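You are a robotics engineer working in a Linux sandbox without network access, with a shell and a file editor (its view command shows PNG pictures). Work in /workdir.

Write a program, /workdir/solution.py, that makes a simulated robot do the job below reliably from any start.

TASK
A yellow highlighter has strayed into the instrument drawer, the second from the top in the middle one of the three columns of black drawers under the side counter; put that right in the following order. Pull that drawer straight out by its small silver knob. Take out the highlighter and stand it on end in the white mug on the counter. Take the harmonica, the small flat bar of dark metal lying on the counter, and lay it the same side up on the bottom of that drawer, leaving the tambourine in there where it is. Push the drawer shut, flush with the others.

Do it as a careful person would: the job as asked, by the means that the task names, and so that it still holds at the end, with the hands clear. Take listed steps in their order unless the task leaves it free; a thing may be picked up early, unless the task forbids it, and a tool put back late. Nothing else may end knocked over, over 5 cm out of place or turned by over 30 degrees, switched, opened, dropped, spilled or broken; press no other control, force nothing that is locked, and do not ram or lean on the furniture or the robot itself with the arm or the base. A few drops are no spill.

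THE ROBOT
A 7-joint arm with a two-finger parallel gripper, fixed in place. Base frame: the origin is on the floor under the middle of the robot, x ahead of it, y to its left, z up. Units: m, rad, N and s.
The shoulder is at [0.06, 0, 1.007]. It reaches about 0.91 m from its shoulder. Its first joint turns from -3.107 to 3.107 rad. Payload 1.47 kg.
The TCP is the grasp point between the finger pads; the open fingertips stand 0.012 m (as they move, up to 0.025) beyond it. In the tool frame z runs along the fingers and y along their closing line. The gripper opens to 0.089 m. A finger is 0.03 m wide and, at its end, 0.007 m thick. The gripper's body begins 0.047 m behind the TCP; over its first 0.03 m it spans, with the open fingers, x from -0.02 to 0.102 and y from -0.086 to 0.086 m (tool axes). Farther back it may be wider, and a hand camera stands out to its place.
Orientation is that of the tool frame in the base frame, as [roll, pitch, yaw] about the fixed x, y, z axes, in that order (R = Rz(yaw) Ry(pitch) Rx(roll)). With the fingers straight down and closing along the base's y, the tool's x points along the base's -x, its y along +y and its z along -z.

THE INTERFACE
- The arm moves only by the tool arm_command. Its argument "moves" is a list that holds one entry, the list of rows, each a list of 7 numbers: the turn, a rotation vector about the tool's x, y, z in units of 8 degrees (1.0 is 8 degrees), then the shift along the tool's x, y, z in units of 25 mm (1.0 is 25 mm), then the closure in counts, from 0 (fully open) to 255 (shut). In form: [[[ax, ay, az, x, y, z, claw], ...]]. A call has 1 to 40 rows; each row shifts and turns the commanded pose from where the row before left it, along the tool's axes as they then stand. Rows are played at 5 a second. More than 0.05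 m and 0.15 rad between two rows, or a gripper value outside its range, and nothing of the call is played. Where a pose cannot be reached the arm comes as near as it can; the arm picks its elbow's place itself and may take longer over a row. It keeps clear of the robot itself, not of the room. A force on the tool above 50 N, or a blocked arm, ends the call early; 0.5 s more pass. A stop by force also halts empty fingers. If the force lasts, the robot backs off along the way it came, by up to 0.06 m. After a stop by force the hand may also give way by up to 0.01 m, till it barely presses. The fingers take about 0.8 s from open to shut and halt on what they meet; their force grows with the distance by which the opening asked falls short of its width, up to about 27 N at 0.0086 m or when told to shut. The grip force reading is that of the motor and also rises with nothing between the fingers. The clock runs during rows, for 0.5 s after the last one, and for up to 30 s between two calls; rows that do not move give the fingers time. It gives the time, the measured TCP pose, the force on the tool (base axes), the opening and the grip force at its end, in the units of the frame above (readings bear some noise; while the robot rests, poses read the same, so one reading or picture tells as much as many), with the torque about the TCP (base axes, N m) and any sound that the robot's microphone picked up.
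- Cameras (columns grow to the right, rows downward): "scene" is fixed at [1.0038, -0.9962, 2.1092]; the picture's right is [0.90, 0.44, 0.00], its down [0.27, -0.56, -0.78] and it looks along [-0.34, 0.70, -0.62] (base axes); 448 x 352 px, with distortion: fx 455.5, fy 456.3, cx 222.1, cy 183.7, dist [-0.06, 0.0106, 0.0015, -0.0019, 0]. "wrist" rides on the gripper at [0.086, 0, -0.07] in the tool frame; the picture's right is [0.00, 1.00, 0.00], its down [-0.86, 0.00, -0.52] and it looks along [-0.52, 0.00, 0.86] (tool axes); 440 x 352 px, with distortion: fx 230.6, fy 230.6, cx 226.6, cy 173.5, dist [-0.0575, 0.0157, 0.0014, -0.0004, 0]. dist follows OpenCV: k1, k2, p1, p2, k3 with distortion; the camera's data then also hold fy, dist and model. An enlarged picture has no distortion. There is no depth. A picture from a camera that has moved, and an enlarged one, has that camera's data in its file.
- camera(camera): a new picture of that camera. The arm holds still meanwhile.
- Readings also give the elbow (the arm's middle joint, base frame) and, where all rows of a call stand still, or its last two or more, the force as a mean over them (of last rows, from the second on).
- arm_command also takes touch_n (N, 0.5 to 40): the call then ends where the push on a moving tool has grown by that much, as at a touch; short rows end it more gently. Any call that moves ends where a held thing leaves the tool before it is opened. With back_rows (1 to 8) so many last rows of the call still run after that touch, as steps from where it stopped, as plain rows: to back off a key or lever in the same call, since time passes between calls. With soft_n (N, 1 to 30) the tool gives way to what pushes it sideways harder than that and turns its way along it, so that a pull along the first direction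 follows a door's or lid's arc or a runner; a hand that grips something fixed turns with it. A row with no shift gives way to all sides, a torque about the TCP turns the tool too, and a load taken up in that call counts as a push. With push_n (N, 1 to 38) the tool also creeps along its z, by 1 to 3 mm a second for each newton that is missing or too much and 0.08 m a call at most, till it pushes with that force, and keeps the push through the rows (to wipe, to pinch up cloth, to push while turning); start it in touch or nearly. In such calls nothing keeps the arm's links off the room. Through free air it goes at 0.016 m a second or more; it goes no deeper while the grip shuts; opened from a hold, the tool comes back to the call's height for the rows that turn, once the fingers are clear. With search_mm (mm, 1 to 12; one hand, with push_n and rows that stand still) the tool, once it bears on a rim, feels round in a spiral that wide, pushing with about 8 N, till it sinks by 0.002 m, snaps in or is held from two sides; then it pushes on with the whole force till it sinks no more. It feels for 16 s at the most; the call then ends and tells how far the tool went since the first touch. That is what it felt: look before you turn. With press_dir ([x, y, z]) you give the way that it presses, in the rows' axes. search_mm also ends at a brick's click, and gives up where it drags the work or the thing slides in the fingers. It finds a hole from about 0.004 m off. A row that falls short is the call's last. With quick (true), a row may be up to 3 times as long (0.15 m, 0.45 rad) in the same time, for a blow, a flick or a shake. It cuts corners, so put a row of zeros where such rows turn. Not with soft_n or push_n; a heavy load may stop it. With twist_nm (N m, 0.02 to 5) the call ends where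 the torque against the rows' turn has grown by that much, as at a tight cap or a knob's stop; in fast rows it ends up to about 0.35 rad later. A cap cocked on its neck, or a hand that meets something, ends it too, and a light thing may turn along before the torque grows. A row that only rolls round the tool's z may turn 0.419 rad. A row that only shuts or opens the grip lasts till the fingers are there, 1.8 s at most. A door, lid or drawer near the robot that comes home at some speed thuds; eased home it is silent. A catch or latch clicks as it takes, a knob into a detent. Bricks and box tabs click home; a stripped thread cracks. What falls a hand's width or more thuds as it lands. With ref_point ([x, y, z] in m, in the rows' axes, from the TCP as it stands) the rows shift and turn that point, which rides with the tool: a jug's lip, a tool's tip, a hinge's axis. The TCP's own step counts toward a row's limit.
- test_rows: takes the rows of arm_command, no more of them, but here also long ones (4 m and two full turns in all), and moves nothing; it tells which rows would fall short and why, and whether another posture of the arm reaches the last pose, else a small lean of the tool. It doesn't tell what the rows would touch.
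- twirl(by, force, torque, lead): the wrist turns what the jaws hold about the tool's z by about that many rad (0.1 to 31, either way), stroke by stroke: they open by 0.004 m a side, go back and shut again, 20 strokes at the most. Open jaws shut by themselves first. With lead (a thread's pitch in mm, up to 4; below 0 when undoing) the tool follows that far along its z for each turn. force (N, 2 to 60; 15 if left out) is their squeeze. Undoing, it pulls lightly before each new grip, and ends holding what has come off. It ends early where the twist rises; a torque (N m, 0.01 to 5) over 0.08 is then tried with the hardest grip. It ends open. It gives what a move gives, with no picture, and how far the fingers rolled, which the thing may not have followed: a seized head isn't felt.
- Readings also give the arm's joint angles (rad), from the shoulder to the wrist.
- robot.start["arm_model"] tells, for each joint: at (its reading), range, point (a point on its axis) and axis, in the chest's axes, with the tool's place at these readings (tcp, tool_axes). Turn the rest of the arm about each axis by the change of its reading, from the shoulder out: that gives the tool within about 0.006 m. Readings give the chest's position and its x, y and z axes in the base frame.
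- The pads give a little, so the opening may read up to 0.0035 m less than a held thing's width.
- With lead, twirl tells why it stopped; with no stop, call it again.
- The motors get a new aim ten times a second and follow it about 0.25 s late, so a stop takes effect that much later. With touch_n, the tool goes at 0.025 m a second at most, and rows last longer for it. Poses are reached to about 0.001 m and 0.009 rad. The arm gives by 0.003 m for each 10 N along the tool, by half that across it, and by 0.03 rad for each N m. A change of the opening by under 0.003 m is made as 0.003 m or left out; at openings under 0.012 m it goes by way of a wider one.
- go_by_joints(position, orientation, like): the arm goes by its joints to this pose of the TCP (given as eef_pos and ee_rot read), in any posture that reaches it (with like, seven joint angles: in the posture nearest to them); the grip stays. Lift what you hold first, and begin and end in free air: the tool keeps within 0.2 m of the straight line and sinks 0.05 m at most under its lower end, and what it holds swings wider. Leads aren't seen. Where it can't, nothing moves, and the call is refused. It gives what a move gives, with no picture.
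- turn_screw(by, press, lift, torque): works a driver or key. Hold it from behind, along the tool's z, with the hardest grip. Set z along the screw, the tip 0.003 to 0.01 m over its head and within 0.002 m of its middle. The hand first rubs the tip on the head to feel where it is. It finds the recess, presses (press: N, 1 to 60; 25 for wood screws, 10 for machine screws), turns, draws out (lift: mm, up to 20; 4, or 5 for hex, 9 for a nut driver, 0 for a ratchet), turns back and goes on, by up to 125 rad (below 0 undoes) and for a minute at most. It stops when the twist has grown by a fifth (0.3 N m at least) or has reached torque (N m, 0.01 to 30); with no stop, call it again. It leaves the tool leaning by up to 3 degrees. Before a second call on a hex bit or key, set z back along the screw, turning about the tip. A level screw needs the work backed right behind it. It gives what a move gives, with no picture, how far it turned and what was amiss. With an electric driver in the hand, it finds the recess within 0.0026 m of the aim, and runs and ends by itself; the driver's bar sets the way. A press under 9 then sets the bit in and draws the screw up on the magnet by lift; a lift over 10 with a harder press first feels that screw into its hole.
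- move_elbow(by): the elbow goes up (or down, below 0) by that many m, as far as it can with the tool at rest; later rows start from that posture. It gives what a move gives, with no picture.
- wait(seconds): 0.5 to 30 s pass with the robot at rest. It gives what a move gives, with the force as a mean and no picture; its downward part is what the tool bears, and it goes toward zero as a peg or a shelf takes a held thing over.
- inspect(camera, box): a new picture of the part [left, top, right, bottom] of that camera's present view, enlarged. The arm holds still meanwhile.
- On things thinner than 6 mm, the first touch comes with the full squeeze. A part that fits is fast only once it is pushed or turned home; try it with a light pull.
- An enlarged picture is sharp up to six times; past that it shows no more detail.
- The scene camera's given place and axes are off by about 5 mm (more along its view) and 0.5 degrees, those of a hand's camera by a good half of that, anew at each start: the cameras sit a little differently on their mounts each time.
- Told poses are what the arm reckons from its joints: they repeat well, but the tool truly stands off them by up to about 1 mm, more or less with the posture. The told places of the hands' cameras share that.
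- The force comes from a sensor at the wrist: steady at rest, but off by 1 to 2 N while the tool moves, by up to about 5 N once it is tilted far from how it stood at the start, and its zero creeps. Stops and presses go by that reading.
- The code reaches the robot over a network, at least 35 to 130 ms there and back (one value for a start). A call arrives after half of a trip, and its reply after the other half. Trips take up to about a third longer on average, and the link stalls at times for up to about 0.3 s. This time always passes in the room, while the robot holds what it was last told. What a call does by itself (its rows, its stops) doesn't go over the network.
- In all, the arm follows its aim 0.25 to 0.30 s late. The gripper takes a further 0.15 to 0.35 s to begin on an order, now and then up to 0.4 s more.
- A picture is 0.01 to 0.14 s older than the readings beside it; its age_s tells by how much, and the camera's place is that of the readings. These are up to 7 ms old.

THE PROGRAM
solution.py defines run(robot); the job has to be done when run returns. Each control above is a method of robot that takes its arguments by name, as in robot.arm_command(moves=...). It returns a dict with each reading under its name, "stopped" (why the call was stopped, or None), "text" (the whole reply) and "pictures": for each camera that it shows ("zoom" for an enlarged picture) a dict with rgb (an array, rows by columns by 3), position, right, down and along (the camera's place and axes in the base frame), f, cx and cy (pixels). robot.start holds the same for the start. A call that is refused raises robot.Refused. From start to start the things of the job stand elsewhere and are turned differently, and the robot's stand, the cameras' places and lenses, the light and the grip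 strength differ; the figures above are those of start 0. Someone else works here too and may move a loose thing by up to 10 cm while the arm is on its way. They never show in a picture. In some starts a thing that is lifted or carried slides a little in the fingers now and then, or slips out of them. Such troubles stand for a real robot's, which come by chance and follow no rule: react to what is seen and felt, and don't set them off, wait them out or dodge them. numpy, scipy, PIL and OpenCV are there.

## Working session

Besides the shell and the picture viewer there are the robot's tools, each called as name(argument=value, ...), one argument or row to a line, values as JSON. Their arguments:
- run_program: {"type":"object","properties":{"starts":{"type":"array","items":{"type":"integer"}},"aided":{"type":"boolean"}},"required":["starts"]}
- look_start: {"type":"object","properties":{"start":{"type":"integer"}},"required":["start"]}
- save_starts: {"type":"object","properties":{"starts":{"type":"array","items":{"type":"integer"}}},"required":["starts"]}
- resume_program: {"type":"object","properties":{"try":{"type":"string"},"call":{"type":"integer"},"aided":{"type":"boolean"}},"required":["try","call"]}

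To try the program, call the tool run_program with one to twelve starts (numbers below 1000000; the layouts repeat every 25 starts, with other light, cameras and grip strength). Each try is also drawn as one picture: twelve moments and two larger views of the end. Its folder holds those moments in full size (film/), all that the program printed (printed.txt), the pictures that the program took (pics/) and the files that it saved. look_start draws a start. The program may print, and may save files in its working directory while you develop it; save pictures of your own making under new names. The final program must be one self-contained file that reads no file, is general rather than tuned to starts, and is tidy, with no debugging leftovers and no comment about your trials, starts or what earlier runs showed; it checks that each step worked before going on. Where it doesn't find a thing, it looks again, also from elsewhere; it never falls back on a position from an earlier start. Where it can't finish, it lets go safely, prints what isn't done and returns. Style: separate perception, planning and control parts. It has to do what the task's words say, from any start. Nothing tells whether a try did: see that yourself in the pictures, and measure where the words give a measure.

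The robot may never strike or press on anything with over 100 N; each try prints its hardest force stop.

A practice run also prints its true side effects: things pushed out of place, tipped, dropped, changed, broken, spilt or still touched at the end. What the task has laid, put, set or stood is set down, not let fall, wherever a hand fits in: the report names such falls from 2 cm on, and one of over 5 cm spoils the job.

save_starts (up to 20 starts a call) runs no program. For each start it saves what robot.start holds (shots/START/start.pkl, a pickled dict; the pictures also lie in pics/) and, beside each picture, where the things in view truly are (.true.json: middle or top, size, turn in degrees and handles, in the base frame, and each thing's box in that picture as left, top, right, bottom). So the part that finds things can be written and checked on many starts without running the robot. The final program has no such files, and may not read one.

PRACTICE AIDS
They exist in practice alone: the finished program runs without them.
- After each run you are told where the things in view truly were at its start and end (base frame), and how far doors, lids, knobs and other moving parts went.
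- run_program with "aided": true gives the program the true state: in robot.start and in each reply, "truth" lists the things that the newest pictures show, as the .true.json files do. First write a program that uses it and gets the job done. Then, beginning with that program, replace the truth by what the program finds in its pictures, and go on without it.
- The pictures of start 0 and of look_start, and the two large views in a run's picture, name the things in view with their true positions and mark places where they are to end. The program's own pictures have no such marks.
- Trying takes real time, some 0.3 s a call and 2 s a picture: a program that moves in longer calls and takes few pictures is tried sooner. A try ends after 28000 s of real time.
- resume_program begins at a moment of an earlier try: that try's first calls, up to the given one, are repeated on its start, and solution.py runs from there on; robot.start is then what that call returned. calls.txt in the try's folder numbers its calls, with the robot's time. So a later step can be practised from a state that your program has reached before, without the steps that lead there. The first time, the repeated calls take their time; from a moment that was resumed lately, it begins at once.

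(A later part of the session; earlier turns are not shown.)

```bash
cd /workdir && ls -la . src dev && wc -l src/*.py && cat src/p0_head.py
```

```text
.:
total 84
drwxr-xr-x  9 agent agent  4096 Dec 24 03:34 .
drwxr-xr-x 22 root  root   4096 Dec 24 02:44 ..
drwxr-xr-x  3 agent agent  4096 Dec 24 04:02 dev
drwxr-xr-x  2 agent agent  4096 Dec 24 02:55 pics
drwxr-xr-x 32 agent agent  4096 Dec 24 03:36 runs
drwxr-xr-x 37 agent agent  4096 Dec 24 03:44 shots
-rw-r--r--  1 agent agent 45467 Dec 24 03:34 solution.py
drwxr-xr-x  2 agent agent  4096 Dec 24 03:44 src
drwxr-xr-x  2 agent agent  4096 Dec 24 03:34 src_v1
drwxr-xr-x  3 agent agent  4096 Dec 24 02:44 start0

dev:
total 140
drwxr-xr-x 3 agent agent 4096 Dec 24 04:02 .
drwxr-xr-x 9 agent agent 4096 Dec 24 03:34 ..
drwxr-xr-x 2 agent agent 4096 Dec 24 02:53 __pycache__
-rw-r--r-- 1 agent agent 2298 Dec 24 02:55 base.py
-rwxr-xr-x 1 agent agent  261 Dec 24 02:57 build.sh
-rw-r--r-- 1 agent agent 2025 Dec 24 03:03 cam.py
-rw-r--r-- 1 agent agent 2412 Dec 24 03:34 fake.py
-rw-r--r-- 1 agent agent 1061 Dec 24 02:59 hooks.py
-rw-r--r-- 1 agent agent 2491 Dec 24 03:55 lib.py
-rw-r--r-- 1 agent agent  786 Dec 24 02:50 mont.py
-rw-r--r-- 1 agent agent  604 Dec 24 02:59 show.py
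-rw-r--r-- 1 agent agent 1798 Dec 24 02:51 t1.py
-rw-r--r-- 1 agent agent  498 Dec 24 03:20 t10.py
-rw-r--r-- 1 agent agent  716 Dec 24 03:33 t11.py
-rw-r--r-- 1 agent agent  422 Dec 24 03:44 t12.py
-rw-r--r-- 1 agent agent  665 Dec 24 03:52 t13.py
-rw-r--r-- 1 agent agent  622 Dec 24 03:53 t14.py
-rw-r--r-- 1 agent agent 1132 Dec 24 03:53 t15.py
-rw-r--r-- 1 agent agent 1199 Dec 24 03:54 t16.py
-rw-r--r-- 1 agent agent  592 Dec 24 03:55 t17.py
-rw-r--r-- 1 agent agent 1025 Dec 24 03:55 t18.py
-rw-r--r-- 1 agent agent 2145 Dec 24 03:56 t19.py
-rw-r--r-- 1 agent agent  873 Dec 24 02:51 t2.py
-rw-r--r-- 1 agent agent 1086 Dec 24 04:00 t20.py
-rw-r--r-- 1 agent agent 1509 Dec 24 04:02 t21.py
-rw-r--r-- 1 agent agent 2104 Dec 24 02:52 t3.py
-rw-r--r-- 1 agent agent 1782 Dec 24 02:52 t4.py
-rw-r--r-- 1 agent agent 1011 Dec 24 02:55 t5.py
-rw-r--r-- 1 agent agent  517 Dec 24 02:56 t6.py
-rw-r--r-- 1 agent agent  863 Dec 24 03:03 t7.py
-rw-r--r-- 1 agent agent 1017 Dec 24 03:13 t8.py
-rw-r--r-- 1 agent agent 1405 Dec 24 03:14 t9.py
-rw-r--r-- 1 agent agent 1422 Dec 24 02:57 x1.py
-rw-r--r-- 1 agent agent 7020 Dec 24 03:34 x2.py

src:
total 76
drwxr-xr-x 2 agent agent  4096 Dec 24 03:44 .
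drwxr-xr-x 9 agent agent  4096 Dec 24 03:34 ..
-rw-r--r-- 1 agent agent  3958 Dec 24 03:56 p0_head.py
-rw-r--r-- 1 agent agent 27357 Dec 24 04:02 p1_perception.py
-rw-r--r-- 1 agent agent 31365 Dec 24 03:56 p2_plan.py
-rw-r--r-- 1 agent agent  2273 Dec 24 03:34 p3_control.py
  122 src/p0_head.py
  524 src/p1_perception.py
  613 src/p2_plan.py
   65 src/p3_control.py
 1324 total
"""Swap a stray highlighter in the instrument drawer for the harmonica on the counter.

The parts, in order: geometry helpers, perception, planning, control, and the job itself.

All but the last layer of control works in the cabinet frame. Its origin is on the floor under the
knob of the shut instrument drawer, x points into the cabinet, y to the left along it and z up.
The program finds that frame in its pictures; only the shapes of things are written down here.
"""
import itertools
from dataclasses import dataclass

import cv2
import numpy as np
from scipy import ndimage, optimize
from scipy.spatial.transform import Rotation

# Shapes of the furniture, in metres, in the cabinet frame.
COLUMN_PITCH = 0.395
KNOB_HEIGHTS = (0.753, 0.576, 0.399, 0.222)
KNOB_Z = KNOB_HEIGHTS[1]
FRONT_X = 0.023
COUNTER_Z = 0.88
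COUNTER_X = (-0.02, 0.41)
FREE_COUNTER = ((-0.01, 0.04), (0.37, 0.54))  # corners of the stretch between jug and headphones
DRAWER_TRAVEL = 0.26
DRAWER_FLOOR_Z = 0.504
DRAWER_HALF_WIDTH = 0.173
DRAWER_INSIDE_X = (0.053, 0.35)  # when shut
OPEN_SPACE = ((-0.3, -0.05, 0.8), (-0.1, 0.35, 1.08))  # corners of the free air before the counter
COUNTER_THINGS = (  # boxes round what stands beside that stretch, as spans along x, y and z
    ((0.0, 0.155), (-0.12, 0.035), (COUNTER_Z, 1.04)),  # water jug
    ((-0.01, 0.4), (-0.7, -0.13), (COUNTER_Z, 1.02)),  # mixer
    ((0.21, 0.4), (-0.15, 0.06), (COUNTER_Z, 1.25)),  # lamp
    ((0.07, 0.3), (0.58, 0.8), (COUNTER_Z, 0.95)),  # headphones
    ((0.26, 0.38), (0.49, 0.61), (COUNTER_Z, 0.9)),  # foot of the microphone's boom
)

# Shapes of the loose things.
MUG_RADIUS, MUG_WALL, MUG_HEIGHT, MUG_FLOOR = 0.039, 0.004, 0.095, 0.008
MUG_HANDLE_REACH = 0.077
HARMONICA_SIZE = (0.102, 0.028, 0.021)
HIGHLIGHTER_SIZE = (0.1225, 0.016, 0.016)
TAMBOURINE_RADIUS, TAMBOURINE_HEIGHT = 0.104, 0.048

# The hand.
FULL_OPENING = 0.0889
PAD_HALF_WIDTH = 0.016
HAND_CAMERA = np.array([0.086, 0, -0.07])

X, Y, Z = np.eye(3)


class Trouble(Exception):
    """A step cannot be done, or did not work."""


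@dataclass
class Bar:
    """A long thing that lies on a level surface."""
    centre: np.ndarray
    yaw: float
    size: tuple

    @property
    def ground(self):
        return self.centre[2] - self.size[2] / 2


@dataclass
class Mug:
    foot: np.ndarray  # the middle of its base
    handle_yaw: float


# ======================================================================================
# Geometry
# ======================================================================================

def unit(v):
    v = np.asarray(v, float)
    return v / np.linalg.norm(v, axis=-1, keepdims=True)


def level(angle):
    """The level unit vector at this angle from x."""
    return np.array([np.cos(angle), np.sin(angle), 0.0])


def turn(axis, angle):
    return Rotation.from_rotvec(np.asarray(axis, float) * angle).as_matrix()


def pose(position, axes=np.eye(3)):
    result = np.eye(4)
    result[:3, :3], result[:3, 3] = axes, position
    return result


def shifted(frame, by):
    return pose(frame[:3, 3] + by, frame[:3, :3])


def apply(frame, points):
    return np.asarray(points, float) @ frame[:3, :3].T + frame[:3, 3]


def hand_axes(heading, lean):
    """Fingers leaning from straight down toward a heading, closing level; the camera trails."""
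    z = level(heading) * np.sin(lean) - Z * np.cos(lean)
    y = np.cross(Z, level(heading))
    return np.column_stack([np.cross(y, z), y, z])


def poses_between(start, end, step, swing):
    """Poses on the straight way from start (left out) to end, at most step and swing apart."""
    rotation = Rotation.from_matrix(start[:3, :3].T @ end[:3, :3]).as_rotvec()
    shift = end[:3, 3] - start[:3, 3]
    count = int(np.ceil(max(np.linalg.norm(shift) / step, np.linalg.norm(rotation) / swing, 1)))
    return [pose(start[:3, 3] + shift * t, start[:3, :3] @ turn(rotation, t))
            for t in np.arange(1, count + 1) / count]
```

```bash
cd /workdir && cat src/p1_perception.py
```

```text
# ======================================================================================
# Perception
# ======================================================================================

class View:
    """A picture with its camera, placed in the working frame."""

    def __init__(self, picture, base, offset=0):
        self.rgb = np.asarray(picture["rgb"], np.float32)
        self.grey = self.rgb.mean(2)
        self.size = np.array(self.grey.shape[::-1])
        self.position = apply(base, picture["position"]) + offset
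        self.axes = np.array([picture["right"], picture["down"], picture["along"]]) @ base[:3, :3].T
        self.focal = np.array([picture["f"], picture.get("fy", picture["f"])])
        self.middle = np.array([picture["cx"], picture["cy"]])
        self.distortion = np.array(picture.get("dist", np.zeros(5)), float)
        self.free = np.ones(self.grey.shape, np.uint8)  # 0 where something known is in the way
        self.layers = {}

    def distort(self, flat):
        k1, k2, p1, p2, k3 = self.distortion
        x, y = flat[..., 0], flat[..., 1]
        r2 = np.minimum(x * x + y * y, 2.0)
        gain = 1 + r2 * (k1 + r2 * (k2 + r2 * k3))
        return np.stack([x * gain + 2 * p1 * x * y + p2 * (r2 + 2 * x * x),
                         y * gain + 2 * p2 * x * y + p1 * (r2 + 2 * y * y)], -1)

    def pixels(self, points):
        """Where points show in the picture; those behind the camera fall far outside it."""
        seen = (np.asarray(points, float) - self.position) @ self.axes.T
        flat = np.clip(seen[..., :2] / np.maximum(seen[..., 2:], 1e-4), -3, 3)
        return self.distort(flat) * self.focal + self.middle

    def rays(self, pixels):
        flat = target = (np.asarray(pixels, float) - self.middle) / self.focal
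        for _ in range(10):
            flat = flat + target - self.distort(flat)
        return unit(flat @ self.axes[:2] + self.axes[2])

    def on_level(self, pixels, height):
        """The points at a given height that pixels show."""
        rays = self.rays(pixels)
        return self.position + rays * (height - self.position[2]) / rays[..., 2:]

    def holds(self, pixels, border=0):
        return ((pixels >= border) & (pixels <= self.size - 1 - border)).all(-1)

    def sample(self, layer, pixels):
        """The values of a layer of this picture at any pixels."""
        return ndimage.map_coordinates(layer, [pixels[..., 1], pixels[..., 0]], order=1, mode="nearest")

    def pixel_size(self, point):
        """The length that one pixel spans at a point."""
        return np.linalg.norm(point - self.position) / self.focal[0]

    def region(self, points):
        """The pixels that a convex thing with these points covers."""
        covered = np.zeros(self.grey.shape, np.uint8)
        points = points[(points - self.position) @ self.axes[2] > 0.02]
        if len(points):
            cv2.fillConvexPoly(covered, cv2.convexHull(self.pixels(points).round().astype(np.int32)), 1)
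        return covered > 0

    def hide(self, points):
        """Leaves out of account what lies behind a convex thing with these points."""
        self.free[self.region(points)] = 0

    def hide_balls(self, balls):
        corners = unit(np.array(list(itertools.product((-1, 0, 1), repeat=3)), float) + 1e-9)
        for ball in balls:
            self.hide(ball[:3] + corners * ball[3])

    def yellowness(self, blur):
        """How surely (0 to 1) each pixel shows the highlighter's yellow, blurred over so many pixels."""
        blur = max(round(2 * blur) / 2, 0.7)
        if blur not in self.layers:
            red, green, blue = np.moveaxis(cv2.GaussianBlur(self.rgb, (0, 0), 0.7), -1, 0)
            purity = (np.minimum(red, green) - blue) / (np.maximum(red, green) + 15)
            self.layers[blur] = cv2.GaussianBlur(np.clip((purity - 0.26) / 0.14, 0, 1), (0, 0), blur)
        return self.layers[blur]

    def edges(self, blur, slack):
        """For each of 12 directions across an edge, how plainly (0 to 1) one runs within slack pixels."""
        if (blur, slack) not in self.layers:
            tones = cv2.GaussianBlur(np.log(self.rgb + 40), (0, 0), blur) * (2.5 * blur)
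            down, right = np.gradient(tones, axis=(0, 1))
            xx, xy, yy = (right * right).mean(2), (right * down).mean(2), (down * down).mean(2)
            disc = cv2.getStructuringElement(cv2.MORPH_ELLIPSE, (2 * slack + 1,) * 2)
            layers = []
            for angle in np.arange(12) * np.pi / 12:
                aligned = (xx - yy) * float(np.cos(2 * angle)) + 2 * xy * float(np.sin(2 * angle))
                step = np.sqrt(np.maximum(0, aligned - 0.5 * (xx + yy)) * 2)
                layers.append(cv2.dilate(step / (step + 0.08), disc))
            self.layers[blur, slack] = np.array(layers)
        return self.layers[blur, slack]

    def edge_support(self, points, tangents, blur, slack=0):
        """How plainly an edge shows along each piece of a line, and whether that piece is in sight."""
        pixels = self.pixels(points)
        run = self.pixels(points + 0.001 * tangents) - pixels
        direction = np.round(np.arctan2(run[..., 0], -run[..., 1]) * 12 / np.pi).astype(int) % 12
        column, row = np.moveaxis(np.clip(pixels, 0, self.size - 1.001), -1, 0)
        left, top = column.astype(int), row.astype(int)
        layers, u, v = self.edges(blur, slack), column - left, row - top
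        support = ((1 - v) * ((1 - u) * layers[direction, top, left] + u * layers[direction, top, left + 1])
                   + v * ((1 - u) * layers[direction, top + 1, left] + u * layers[direction, top + 1, left + 1]))
        return support, self.holds(pixels, 1) & (self.free[top, left] > 0)


def edge_score(view, outline, tolerance):
    """How well outlines lie on edges: 0 for none or out of sight, below 0 for plainly not there.

    An outline is (points, tangents, weights); the tolerance is in metres.
    """
    points, tangents, weights = outline
    pixel = view.pixel_size(points.reshape(-1, 3).mean(0))
    blur = float(np.clip(np.round(2 * 0.0008 / pixel) / 2, 1, 3))
    support, in_sight = view.edge_support(points, tangents, blur, int(min(tolerance / pixel, 12)))
    return (in_sight * (weights * support - 0.3 * np.maximum(weights, 0))).sum(-1) / np.maximum(weights, 0).sum(-1)


def best_fit(score, seeds, steps):
    """The parameters with the highest score(parameters, tolerance), and that score.

    The seeds lie about the steps apart; the first of these is a length. The best distinct seeds
    each climb on ever finer steps.
    """
    seeds, steps = np.asarray(seeds, float), np.asarray(steps, float)
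    scores = np.concatenate([score(part, 0.6 * steps[0])
                             for part in np.array_split(seeds, 1 + len(seeds) // 3000)])
    climbers = []
    for seed in seeds[np.argsort(-scores)[:600]]:
        if len(climbers) < 16 and all((np.abs(seed - other) > 1.1 * steps).any() for other in climbers):
            climbers.append(seed)
    climbers = np.array(climbers)
    moves = np.array(list(itertools.product((0, -1, 1), repeat=len(steps))))
    for fineness in (1, 0.5, 0.5, 0.25, 0.25, 0.25, 0.12, 0.12, 0.12, 0.06, 0.06, 0.06):
        trials = climbers[:, None] + moves * steps * fineness
        scores = score(trials.reshape(-1, len(steps)), 0.5 * fineness * steps[0]).reshape(len(trials), -1)
        climbers = trials[np.arange(len(trials)), scores.argmax(1)]
    scores = score(climbers, 0)
    best_fit.rival = max([sc for c, sc in zip(climbers, scores) if np.linalg.norm((c - climbers[scores.argmax()])[:2]) > 0.03] + [-1])  #DEV
    return climbers[scores.argmax()], scores.max()


def grid(*axes):
    return np.stack(np.meshgrid(*axes, indexing="ij"), -1).reshape(-1, len(axes))


def around(place, reach):
    """The square area that reaches so far round a place."""
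    return place[:2] - reach, place[:2] + reach


def spots_in(area, step):
    """Places that cover an area, given as two opposite corners."""
    return [np.arange(low, high + step / 2, step) for low, high in zip(*area)]


# ---- The hand camera -----------------------------------------------------------------

# Edges of a wide-open finger that stand out against the room, as (from, to) in the tool frame.
FINGER_EDGES = (
    ((-0.015, 0.0444, -0.022), (-0.015, 0.0444, 0.008)),
    ((-0.012, 0.0444, 0.0112), (0.012, 0.0444, 0.0112)),
    ((0.015, 0.047, 0.0115), (0.015, 0.0505, 0.0115)),
    ((0.015, 0.0522, -0.002), (0.015, 0.0522, 0.009)),
    ((0.015, 0.0532, -0.022), (0.015, 0.0532, -0.008)),
)


def camera_offset(views):
    """How far the hand camera sits from its told place, by views (in the tool frame) of the open fingers."""
    lines = np.array([np.linspace(*edge, 8) * (1, side, 1) for edge in FINGER_EDGES for side in (-1, 1)])
    points, tangents = lines.reshape(-1, 3), np.repeat(unit(lines[:, 1] - lines[:, 0]), 8, axis=0)

    def score(offsets, tolerance):
        outline = points - offsets[:, None], tangents, np.ones(len(points))
        return sum(edge_score(view, outline, tolerance) for view in views) - 200 * (offsets ** 2).sum(1)

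    offset, plainness = best_fit(score, grid(*[np.arange(-0.009, 0.0091, 0.0015)] * 3), [0.0015] * 3)
    camera_offset.plain = plainness / len(views)  #DEV
    return offset if plainness > 0.15 * len(views) else np.zeros(3)


# ---- The mug -------------------------------------------------------------------------

def mug_outline(view, feet):
    """The rim's two edges, the sides and the near edge of the base, for mugs at these places."""
    feet = np.column_stack([feet, np.full(len(feet), COUNTER_Z)])[:, None]
    toward = view.position - feet
    bearing = np.arctan2(toward[..., 1], toward[..., 0])
    flank = np.arccos(np.minimum(1, MUG_RADIUS / np.linalg.norm(toward[..., :2], axis=-1)))
    circle, rise = np.arange(20) * np.pi / 10, np.linspace(0.015, 0.08, 6)
    parts = [(bearing + circle, MUG_RADIUS, MUG_HEIGHT - 0.0015, False),
             (bearing + circle, MUG_RADIUS - MUG_WALL, MUG_HEIGHT - 0.0015, False),
             (bearing + flank * np.linspace(-0.8, 0.8, 7), MUG_RADIUS - 0.001, 0.002, False),
             (bearing + flank + 0 * rise, MUG_RADIUS, rise, True),
             (bearing - flank + 0 * rise, MUG_RADIUS, rise, True)]
    points, tangents = [], []
    for angles, radius, height, upright in parts:
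        outward = np.stack([np.cos(angles), np.sin(angles), 0 * angles], -1)
        points.append(feet + outward * radius + np.multiply.outer(height, Z))
        tangents.append(Z + 0 * outward if upright else np.cross(Z, outward))
    points, tangents = np.concatenate(points, 1), np.concatenate(tangents, 1)
    return points, tangents, np.ones(points.shape[:2])


def handle_outline(view, foot, yaws):
    """The two edges of the handle's bow as the camera sees them, less what the mug's body hides."""
    bow = np.linspace(-1.25, 1.25, 12)[:, None]
    outward = np.column_stack([np.cos(yaws), np.sin(yaws), 0 * yaws])[:, None]
    middle = foot + outward * (MUG_RADIUS + 0.033 * np.cos(bow)) + Z * (0.05 + 0.03 * np.sin(bow))
    tangents = unit(-outward * 0.033 * np.sin(bow) + Z * 0.03 * np.cos(bow))
    across = 0.0055 * unit(np.cross(tangents, middle - view.position))
    points = np.concatenate([middle + across, middle - across], 1)
    sight = points[..., None, :] + unit(view.position - points)[..., None, :] * np.arange(0.01, 0.15, 0.01)[:, None]
    inside = ((np.linalg.norm((sight - foot)[..., :2], axis=-1) < MUG_RADIUS)
              & (sight[..., 2] < COUNTER_Z + MUG_HEIGHT))
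    return points, np.concatenate([tangents, tangents], 1), np.where(inside.any(-1), 1e-6, 1.0)


def find_mug(view, area):
    """The middle of the base of the mug that stands in an area of the counter, and how plainly it shows."""
    place, plainness = best_fit(lambda feet, tolerance: edge_score(view, mug_outline(view, feet), tolerance),
                                grid(*spots_in(area, 0.007)), (0.007, 0.007))
    return np.append(place, COUNTER_Z), plainness


def find_handle(views, foot):
    """The yaw of the mug's handle: where it shows best, or where the body hides it."""
    yaws, scores = np.radians(np.arange(0, 360, 3)), 0
    for view in views:
        outline = handle_outline(view, foot, yaws)
        scores = scores + edge_score(view, outline, 0.001) * outline[2].mean(1)
    find_handle.best = scores.max()  #DEV
    return yaws[np.argmax(ndimage.gaussian_filter1d(scores, 1, mode="wrap"))]


def mug_hull(mug):
    """Two convex sets of points: the mug's body and its handle."""
    rim = np.array([level(angle) for angle in np.arange(16) * np.pi / 8]) * (MUG_RADIUS + 0.004)
    outward, side = level(mug.handle_yaw), level(mug.handle_yaw + np.pi / 2)
    handle = [outward * reach + side * half + Z * height for half in (-0.01, 0.01) for reach, height in
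              ((MUG_RADIUS, 0.01), (MUG_RADIUS, 0.09), (MUG_HANDLE_REACH, 0.03), (MUG_HANDLE_REACH, 0.075))]
    return mug.foot + np.vstack([rim, rim + Z * (MUG_HEIGHT + 0.002)]), mug.foot + np.array(handle)


# ---- The harmonica -------------------------------------------------------------------

# Its edges: (axis that they lie across, how far out, how high, places along them, weight if that side
# faces the camera, weight if not). Edges round it and past its ends count against it.
ACROSS, ALONG, PAST = np.linspace(-0.009, 0.009, 4), np.linspace(-0.04, 0.04, 9), (-0.07, -0.061, 0.061, 0.07)
HARMONICA_EDGES = (
    (0, 0.049, 0.006, ACROSS, 1.5, 1.5), (0, 0.051, -0.005, ACROSS, 1.0, 0), (0, 0.063, 0.0, ACROSS, -0.8, -0.8),
    (1, 0.0135, 0.005, ALONG, 1.0, 0), (1, 0.0135, -0.005, ALONG, 0.7, 0), (1, 0.0115, 0.009, ALONG, 0, 1.0),
    (1, 0.022, -0.01, ALONG, -0.4, 0), (1, 0.022, 0.009, ALONG, 0, -0.4),
    (1, 0.0135, 0.003, PAST, -1.5, 0), (1, 0.0115, 0.009, PAST, 0, -1.5),
)


def harmonica_outline(view, frames):
    """The edges of the covers and of the comb between them, for each of the harmonica's frames."""
    eye = np.einsum("nab,na->nb", frames[:, :3, :3], view.position - frames[:, :3, 3])
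    points, tangents, weights = [], [], []
    for (axis, out, height, spread, near, far), sign in itertools.product(HARMONICA_EDGES, (-1, 1)):
        normal, tangent = sign * np.eye(3)[axis], np.eye(3)[1 - axis]
        facing = np.clip((eye @ normal - HARMONICA_SIZE[axis] / 2) / eye[:, 2].clip(0.01) / 0.2, 0, 1)
        points.append(normal * out + Z * height + np.outer(spread, tangent))
        tangents.append(np.tile(tangent, (len(spread), 1)))
        weights.append(np.outer(far + facing * (near - far), np.ones(len(spread))))
    rotations = frames[:, :3, :3].transpose(0, 2, 1)
    return (np.vstack(points) @ rotations + frames[:, None, :3, 3], np.vstack(tangents) @ rotations,
            np.hstack(weights))


def lying_frames(places, height):
    """The frames of things that lie level at these (x, y, yaw)."""
    frames = np.tile(np.eye(4), (len(places), 1, 1))
    frames[:, :3, :3] = Rotation.from_rotvec(np.outer(places[:, 2], Z)).as_matrix()
    frames[:, :2, 3], frames[:, 2, 3] = places[:, :2], height
    return frames


def find_harmonica(view, area, ground):
    """The harmonica whose middle lies in an area at the ground's height, and how plainly it shows."""
    height = ground + HARMONICA_SIZE[2] / 2

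    def score(places, tolerance):
        return edge_score(view, harmonica_outline(view, lying_frames(places, height)), tolerance)

    seeds = grid(*spots_in(area, 0.008), np.arange(16) * np.pi / 16)
    (x, y, yaw), plainness = best_fit(score, seeds, (0.008, 0.008, np.pi / 16))
    return Bar(np.array([x, y, height]), yaw, HARMONICA_SIZE), plainness


# ---- The highlighter and the tambourine ----------------------------------------------

LABEL_ENDS = (-0.049, 0.0095)  # of the white label, along the highlighter toward its cap


def highlighter_score(view, frames, tolerance):
    """How well the highlighter's yellow ends, its white label and its sides fit each of its frames."""
    half, radius = HIGHLIGHTER_SIZE[0] / 2, HIGHLIGHTER_SIZE[1] / 2
    along = np.arange(-half - 0.009, half + 0.01, 0.002)
    axis = frames[:, None, :3, 0]
    middles = frames[:, None, :3, 3] + along[:, None] * axis
    side = unit(np.cross(axis, view.position - middles))
    front = np.cross(side, axis)
    yellow = (np.abs(along) < half) & ((along < LABEL_ENDS[0]) | (along > LABEL_ENDS[1]))
    layer = view.yellowness(tolerance / view.pixel_size(frames[:, :3, 3].mean(0)))

    def agreement(points, expected):
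        pixels = view.pixels(points)
        in_sight = view.holds(pixels) & (view.sample(view.free, pixels) > 0)
        return (in_sight * view.sample(layer, pixels) * np.where(expected, 1, -1)).sum(-1) / yellow.sum()

    colour = agreement(middles + radius * front, yellow)
    colour += sum(agreement(middles + sign * (radius + 0.003 + tolerance) * side, False) for sign in (-1, 1)) / 2
    sides = np.concatenate([(middles + sign * radius * side)[:, 6:-6:3] for sign in (-1, 1)], 1)
    return 0.5 * colour + edge_score(view, (sides, axis, np.ones(sides.shape[1])), tolerance)


def find_highlighter(view, area, ground):
    """The highlighter that lies in an area, its yaw toward the cap, and how plainly it shows."""
    height = ground + HIGHLIGHTER_SIZE[2] / 2
    places = view.on_level(np.argwhere(view.yellowness(0) * view.free > 0.8)[:, ::-1], height)[:, :2]
    places = places[((places > np.subtract(area[0], 0.06)) & (places < np.add(area[1], 0.06))).all(1)]
    if len(places) < 12:
        return None, 0
    caps = np.unique(np.round(places / 0.006), axis=0) * 0.006
    seeds = [(*(cap - 0.035 * level(yaw)[:2]), yaw) for cap in caps for yaw in np.arange(40) * np.pi / 20]
    (x, y, yaw), plainness = best_fit(
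        lambda lying, tolerance: highlighter_score(view, lying_frames(lying, height), tolerance),
        seeds, (0.006, 0.006, 0.1))
    return Bar(np.array([x, y, height]), yaw, HIGHLIGHTER_SIZE), plainness


def pivoted(held, changes):
    """A held thing's frames after it has slid (along the tool's x and z) and pivoted between the pads."""
    changes = np.atleast_2d(changes)
    moves = np.tile(np.eye(4), (len(changes), 1, 1))
    moves[:, :3, :3] = Rotation.from_rotvec(np.outer(changes[:, 2], Y)).as_matrix()
    pinch = 0.02 * Z
    moves[:, :3, 3] = pinch - moves[:, :3, :3] @ pinch + np.outer(changes[:, 0], X) + np.outer(changes[:, 1], Z)
    return moves @ held


def find_held_highlighter(view, held):
    """The held highlighter's frame, from a view in the tool frame; None if the view fits none.

    The camera looks along the gap between the pads, so each row of the picture cuts across the
    highlighter. The width of yellow in it tells which part that is and how far away.
    """
    half, radius = HIGHLIGHTER_SIZE[0] / 2, HIGHLIGHTER_SIZE[1] / 2
    rows, middle = np.arange(2, view.size[1] - 2, 2), int(view.pixels(0.02 * Z)[0])
    rays = view.rays(np.column_stack([np.full(len(rows), middle), rows]))
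    pixel_angles = np.linalg.norm(view.rays(np.column_stack([np.full(len(rows), middle + 1), rows])) - rays, axis=1)
    widths = view.yellowness(0)[rows, middle - 40:middle + 41].sum(1) * pixel_angles
    if (widths > 0.05).sum() < 12:
        return None

    def misfit(changes, ramp):
        frames = pivoted(held, changes)
        eye = np.einsum("nab,na->nb", frames[:, :3, :3], view.position - frames[:, :3, 3])
        sight = rays @ frames[:, :3, :3]
        closing = np.maximum(1e-3, -sight[..., 2] * np.sign(eye[:, 2:]))
        reach = np.abs(eye[:, 2:]) / closing
        on_axis, on_skin = (eye[:, :1] + (reach - depth / closing) * sight[..., 0] for depth in (0, radius))
        inside = np.minimum(half - np.minimum(np.abs(on_axis), np.abs(on_skin)),
                            np.maximum(LABEL_ENDS[0] - on_skin, on_skin - LABEL_ENDS[1]))
        expected = np.clip(0.5 + inside / (0.001 + 2 * ramp), 0, 1) * 2 * radius / np.maximum(reach, 0.02)
        return np.sqrt(np.abs(expected - widths) + 0.002).mean(1) - np.sqrt(0.002)

    def score(changes, tolerance):
        return -misfit(changes, tolerance) - 0.004 * np.linalg.norm(changes / (0.01, 0.01, 0.2), axis=1) ** 0.7

    seeds = grid(np.arange(-0.03, 0.031, 0.003), np.arange(-0.009, 0.013, 0.003), np.arange(-1.5, 1.51, 0.06))
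    change, _ = best_fit(score, seeds, (0.003, 0.003, 0.06))
    find_held_highlighter.last = change, misfit(change, 0)[0]  #DEV
    return pivoted(held, change)[0] if misfit(change, 0)[0] < 0.06 else None


def yellow_over_mug(view, mug):
    """The area (in square metres) of yellow that shows where the top of a highlighter in the mug is."""
    ring = np.array([level(angle) for angle in np.arange(12) * np.pi / 6])
    corners = mug.foot + np.vstack([ring * 0.035 + Z * MUG_HEIGHT, ring * 0.055 + Z * 0.135])
    return (view.yellowness(0)[view.region(corners)] > 0.5).sum() * view.pixel_size(mug.foot + Z * 0.12) ** 2


def circle_outline(centres, radius, normal):
    first = unit(np.cross(normal, Y))
    spokes = np.array([turn(normal, angle) @ first for angle in np.arange(36) * np.pi / 18])
    return centres[:, None] + radius * spokes, np.cross(normal, spokes), np.ones(len(spokes))


def find_tambourine(view, area):
    """The middle of the tambourine's skin, and how plainly it shows."""
    height, radius = DRAWER_FLOOR_Z + TAMBOURINE_HEIGHT - 0.004, TAMBOURINE_RADIUS - 0.005

    def score(places, tolerance):
        centres = np.column_stack([places, np.full(len(places), height)])
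        return edge_score(view, circle_outline(centres, radius, Z), tolerance)

    return best_fit(score, grid(*spots_in(area, 0.008)), (0.008, 0.008))


def tambourine_hull(centre):
    rim = np.array([level(angle) for angle in np.arange(24) * np.pi / 12]) * (TAMBOURINE_RADIUS + 0.008)
    return np.append(centre, DRAWER_FLOOR_Z) + np.vstack([rim, rim + Z * TAMBOURINE_HEIGHT])


# ---- The cabinet ---------------------------------------------------------------------

KNOBS = np.array([(-0.005, y, z) for y in (-COLUMN_PITCH, 0, COLUMN_PITCH) for z in KNOB_HEIGHTS])


def specks(view):
    """The pixels of small bright spots on a black ground, which is how the knobs show."""
    smooth = ndimage.gaussian_filter(view.grey, 0.7)
    offsets = np.hypot(*np.mgrid[-8:9, -8:9])
    ring = (offsets > 5.5) & (offsets < 7)
    ground = ndimage.percentile_filter(smooth, 85, footprint=ring)
    rise = smooth - ground
    peaks = (smooth == ndimage.maximum_filter(smooth, 9)) & (ground < 0.25 * np.percentile(smooth, 97))
    found = np.argwhere(peaks & (rise > 8 + 0.4 * ground))
    found = found[np.argsort(-rise[tuple(found.T)] / (10 + ground[tuple(found.T)]))][:40]
    pixels = []
    for row, column in found:
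        rows, columns = slice(max(row - 4, 0), row + 5), slice(max(column - 4, 0), column + 5)
        weights = np.clip(smooth[rows, columns] - ground[row, column] - 0.15 * rise[row, column], 0, 25)
        pixels.append(np.array(ndimage.center_of_mass(weights))[::-1] + (columns.start, rows.start))
    return np.reshape(pixels, (-1, 2))


def find_knob(view, out):
    """The place of the drawer's knob, seen from close by, and how plainly it shows."""
    expected = np.array([-out, 0, KNOB_Z])

    def score(shifts, tolerance):
        outline = circle_outline(expected + shifts, 0.008, unit(view.position - expected))
        return edge_score(view, outline, tolerance) - 2 * np.abs(shifts[:, 0]) - 20 * np.abs(shifts[:, 2])

    seeds = grid(np.arange(-0.04, 0.041, 0.004), np.arange(-0.02, 0.021, 0.002), [0])
    shift, plainness = best_fit(score, seeds, (0.002, 0.002, 0.002))
    return expected + shift, plainness


def placed(points, frames):
    """Points of the cabinet under each of several level frames (x, y, yaw)."""
    x, y, yaw = np.moveaxis(np.asarray(frames)[..., None], -2, 0)
    cos, sin = np.cos(yaw), np.sin(yaw)
    px, py, pz = points.T
    return np.stack([x + cos * px - sin * py, y + sin * px + cos * py, pz + 0 * x], -1)


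def cabinet_guesses(views, spots, robot):
    """The frames (x, y, yaw) that put two of the spots on knobs of different columns."""
    feet = np.concatenate([view.on_level(pixels, height)[:, :2]
                           for view, pixels in zip(views, spots) for height in KNOB_HEIGHTS])
    feet = feet[np.linalg.norm(feet - robot, axis=1) < 1.5]
    guesses = []
    for right, left in itertools.permutations(feet, 2):
        span = np.linalg.norm(left - right)
        columns = round(span / COLUMN_PITCH)
        if columns in (1, 2) and abs(span - columns * COLUMN_PITCH) < 0.04:
            along = (left - right) / span
            inward = np.array([along[1], -along[0]])
            if inward @ (right - robot) > 0.2:
                for offset in (0,) if columns == 2 else (-0.5, 0.5):
                    middle = (left + right) / 2 + along * offset * COLUMN_PITCH
                    guesses.append((*middle, np.arctan2(inward[1], inward[0])))
    return np.reshape(guesses, (-1, 3))


def find_cabinet(views, robot):
    """The cabinet's frame from the grid of its knobs, or None where the views leave doubt.

    It is sure only of a grid whose place in the row of columns is beyond doubt: knobs of both
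    outer columns show, or the black fronts end where that grid says that they do.
    """
    spots = [specks(view) for view in views]
    guesses = cabinet_guesses(views, spots, robot[:2])
    if not len(guesses):
        return None
    seen = [(view, pixels) for view, pixels in zip(views, spots) if len(pixels)]

    def misses(frames):
        """For each view and knob, the angle from the knob to the nearest spot, as a vector."""
        result = []
        for view, pixels in seen:
            apart = (view.pixels(placed(KNOBS, frames))[..., None, :] - pixels) / view.focal
            nearest = np.linalg.norm(apart, axis=-1).argmin(-1)
            result.append(np.take_along_axis(apart, nearest[..., None, None], -2)[..., 0, :])
        return np.stack(result, -3)

    def hits(frames):
        return np.maximum(0, 1 - (misses(frames) ** 2).sum(-1) / 0.025 ** 2)

    def fit(frame):
        for _ in range(2):
            matched = hits(frame) > 0
            frame = optimize.least_squares(lambda f: misses(f)[matched].ravel(), frame,
                                           loss="soft_l1", f_scale=0.006).x
        return frame

    def merit(frame):
        unseen = hits(frame).reshape(len(seen), 3, -1).sum((0, 2)) < 1.5
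        fronts = grid([FRONT_X], np.linspace(-0.55, 0.55, 12), (0.3, 0.4, 0.5))[np.repeat(unseen, 12)]
        pale = 0
        for view in views:
            pixels = view.pixels(placed(fronts, frame))
            pale += (view.holds(pixels) & (view.sample(view.grey, pixels) > 0.22 * np.percentile(view.grey, 97))).sum()
        return hits(frame).sum() - 0.25 * pale

    best = max((fit(guess) for guess in guesses[np.argsort(-hits(guesses).sum((1, 2)))[:12]]), key=merit)
    sideways = np.array([-np.sin(best[2]), np.cos(best[2]), 0]) * COLUMN_PITCH
    lead = merit(best) - max(merit(best + sideways), merit(best - sideways))
    print('   cab', (hits(best) > 0).reshape(-1, 3, 4).sum(2).tolist(), round(merit(best), 1), round(lead, 1), [len(s) for s in spots], end=' ')  #DEV
    if hits(best).sum() < 4 or lead < 1.5:
        return None
    return pose((*best[:2], 0), turn(Z, best[2]))
```

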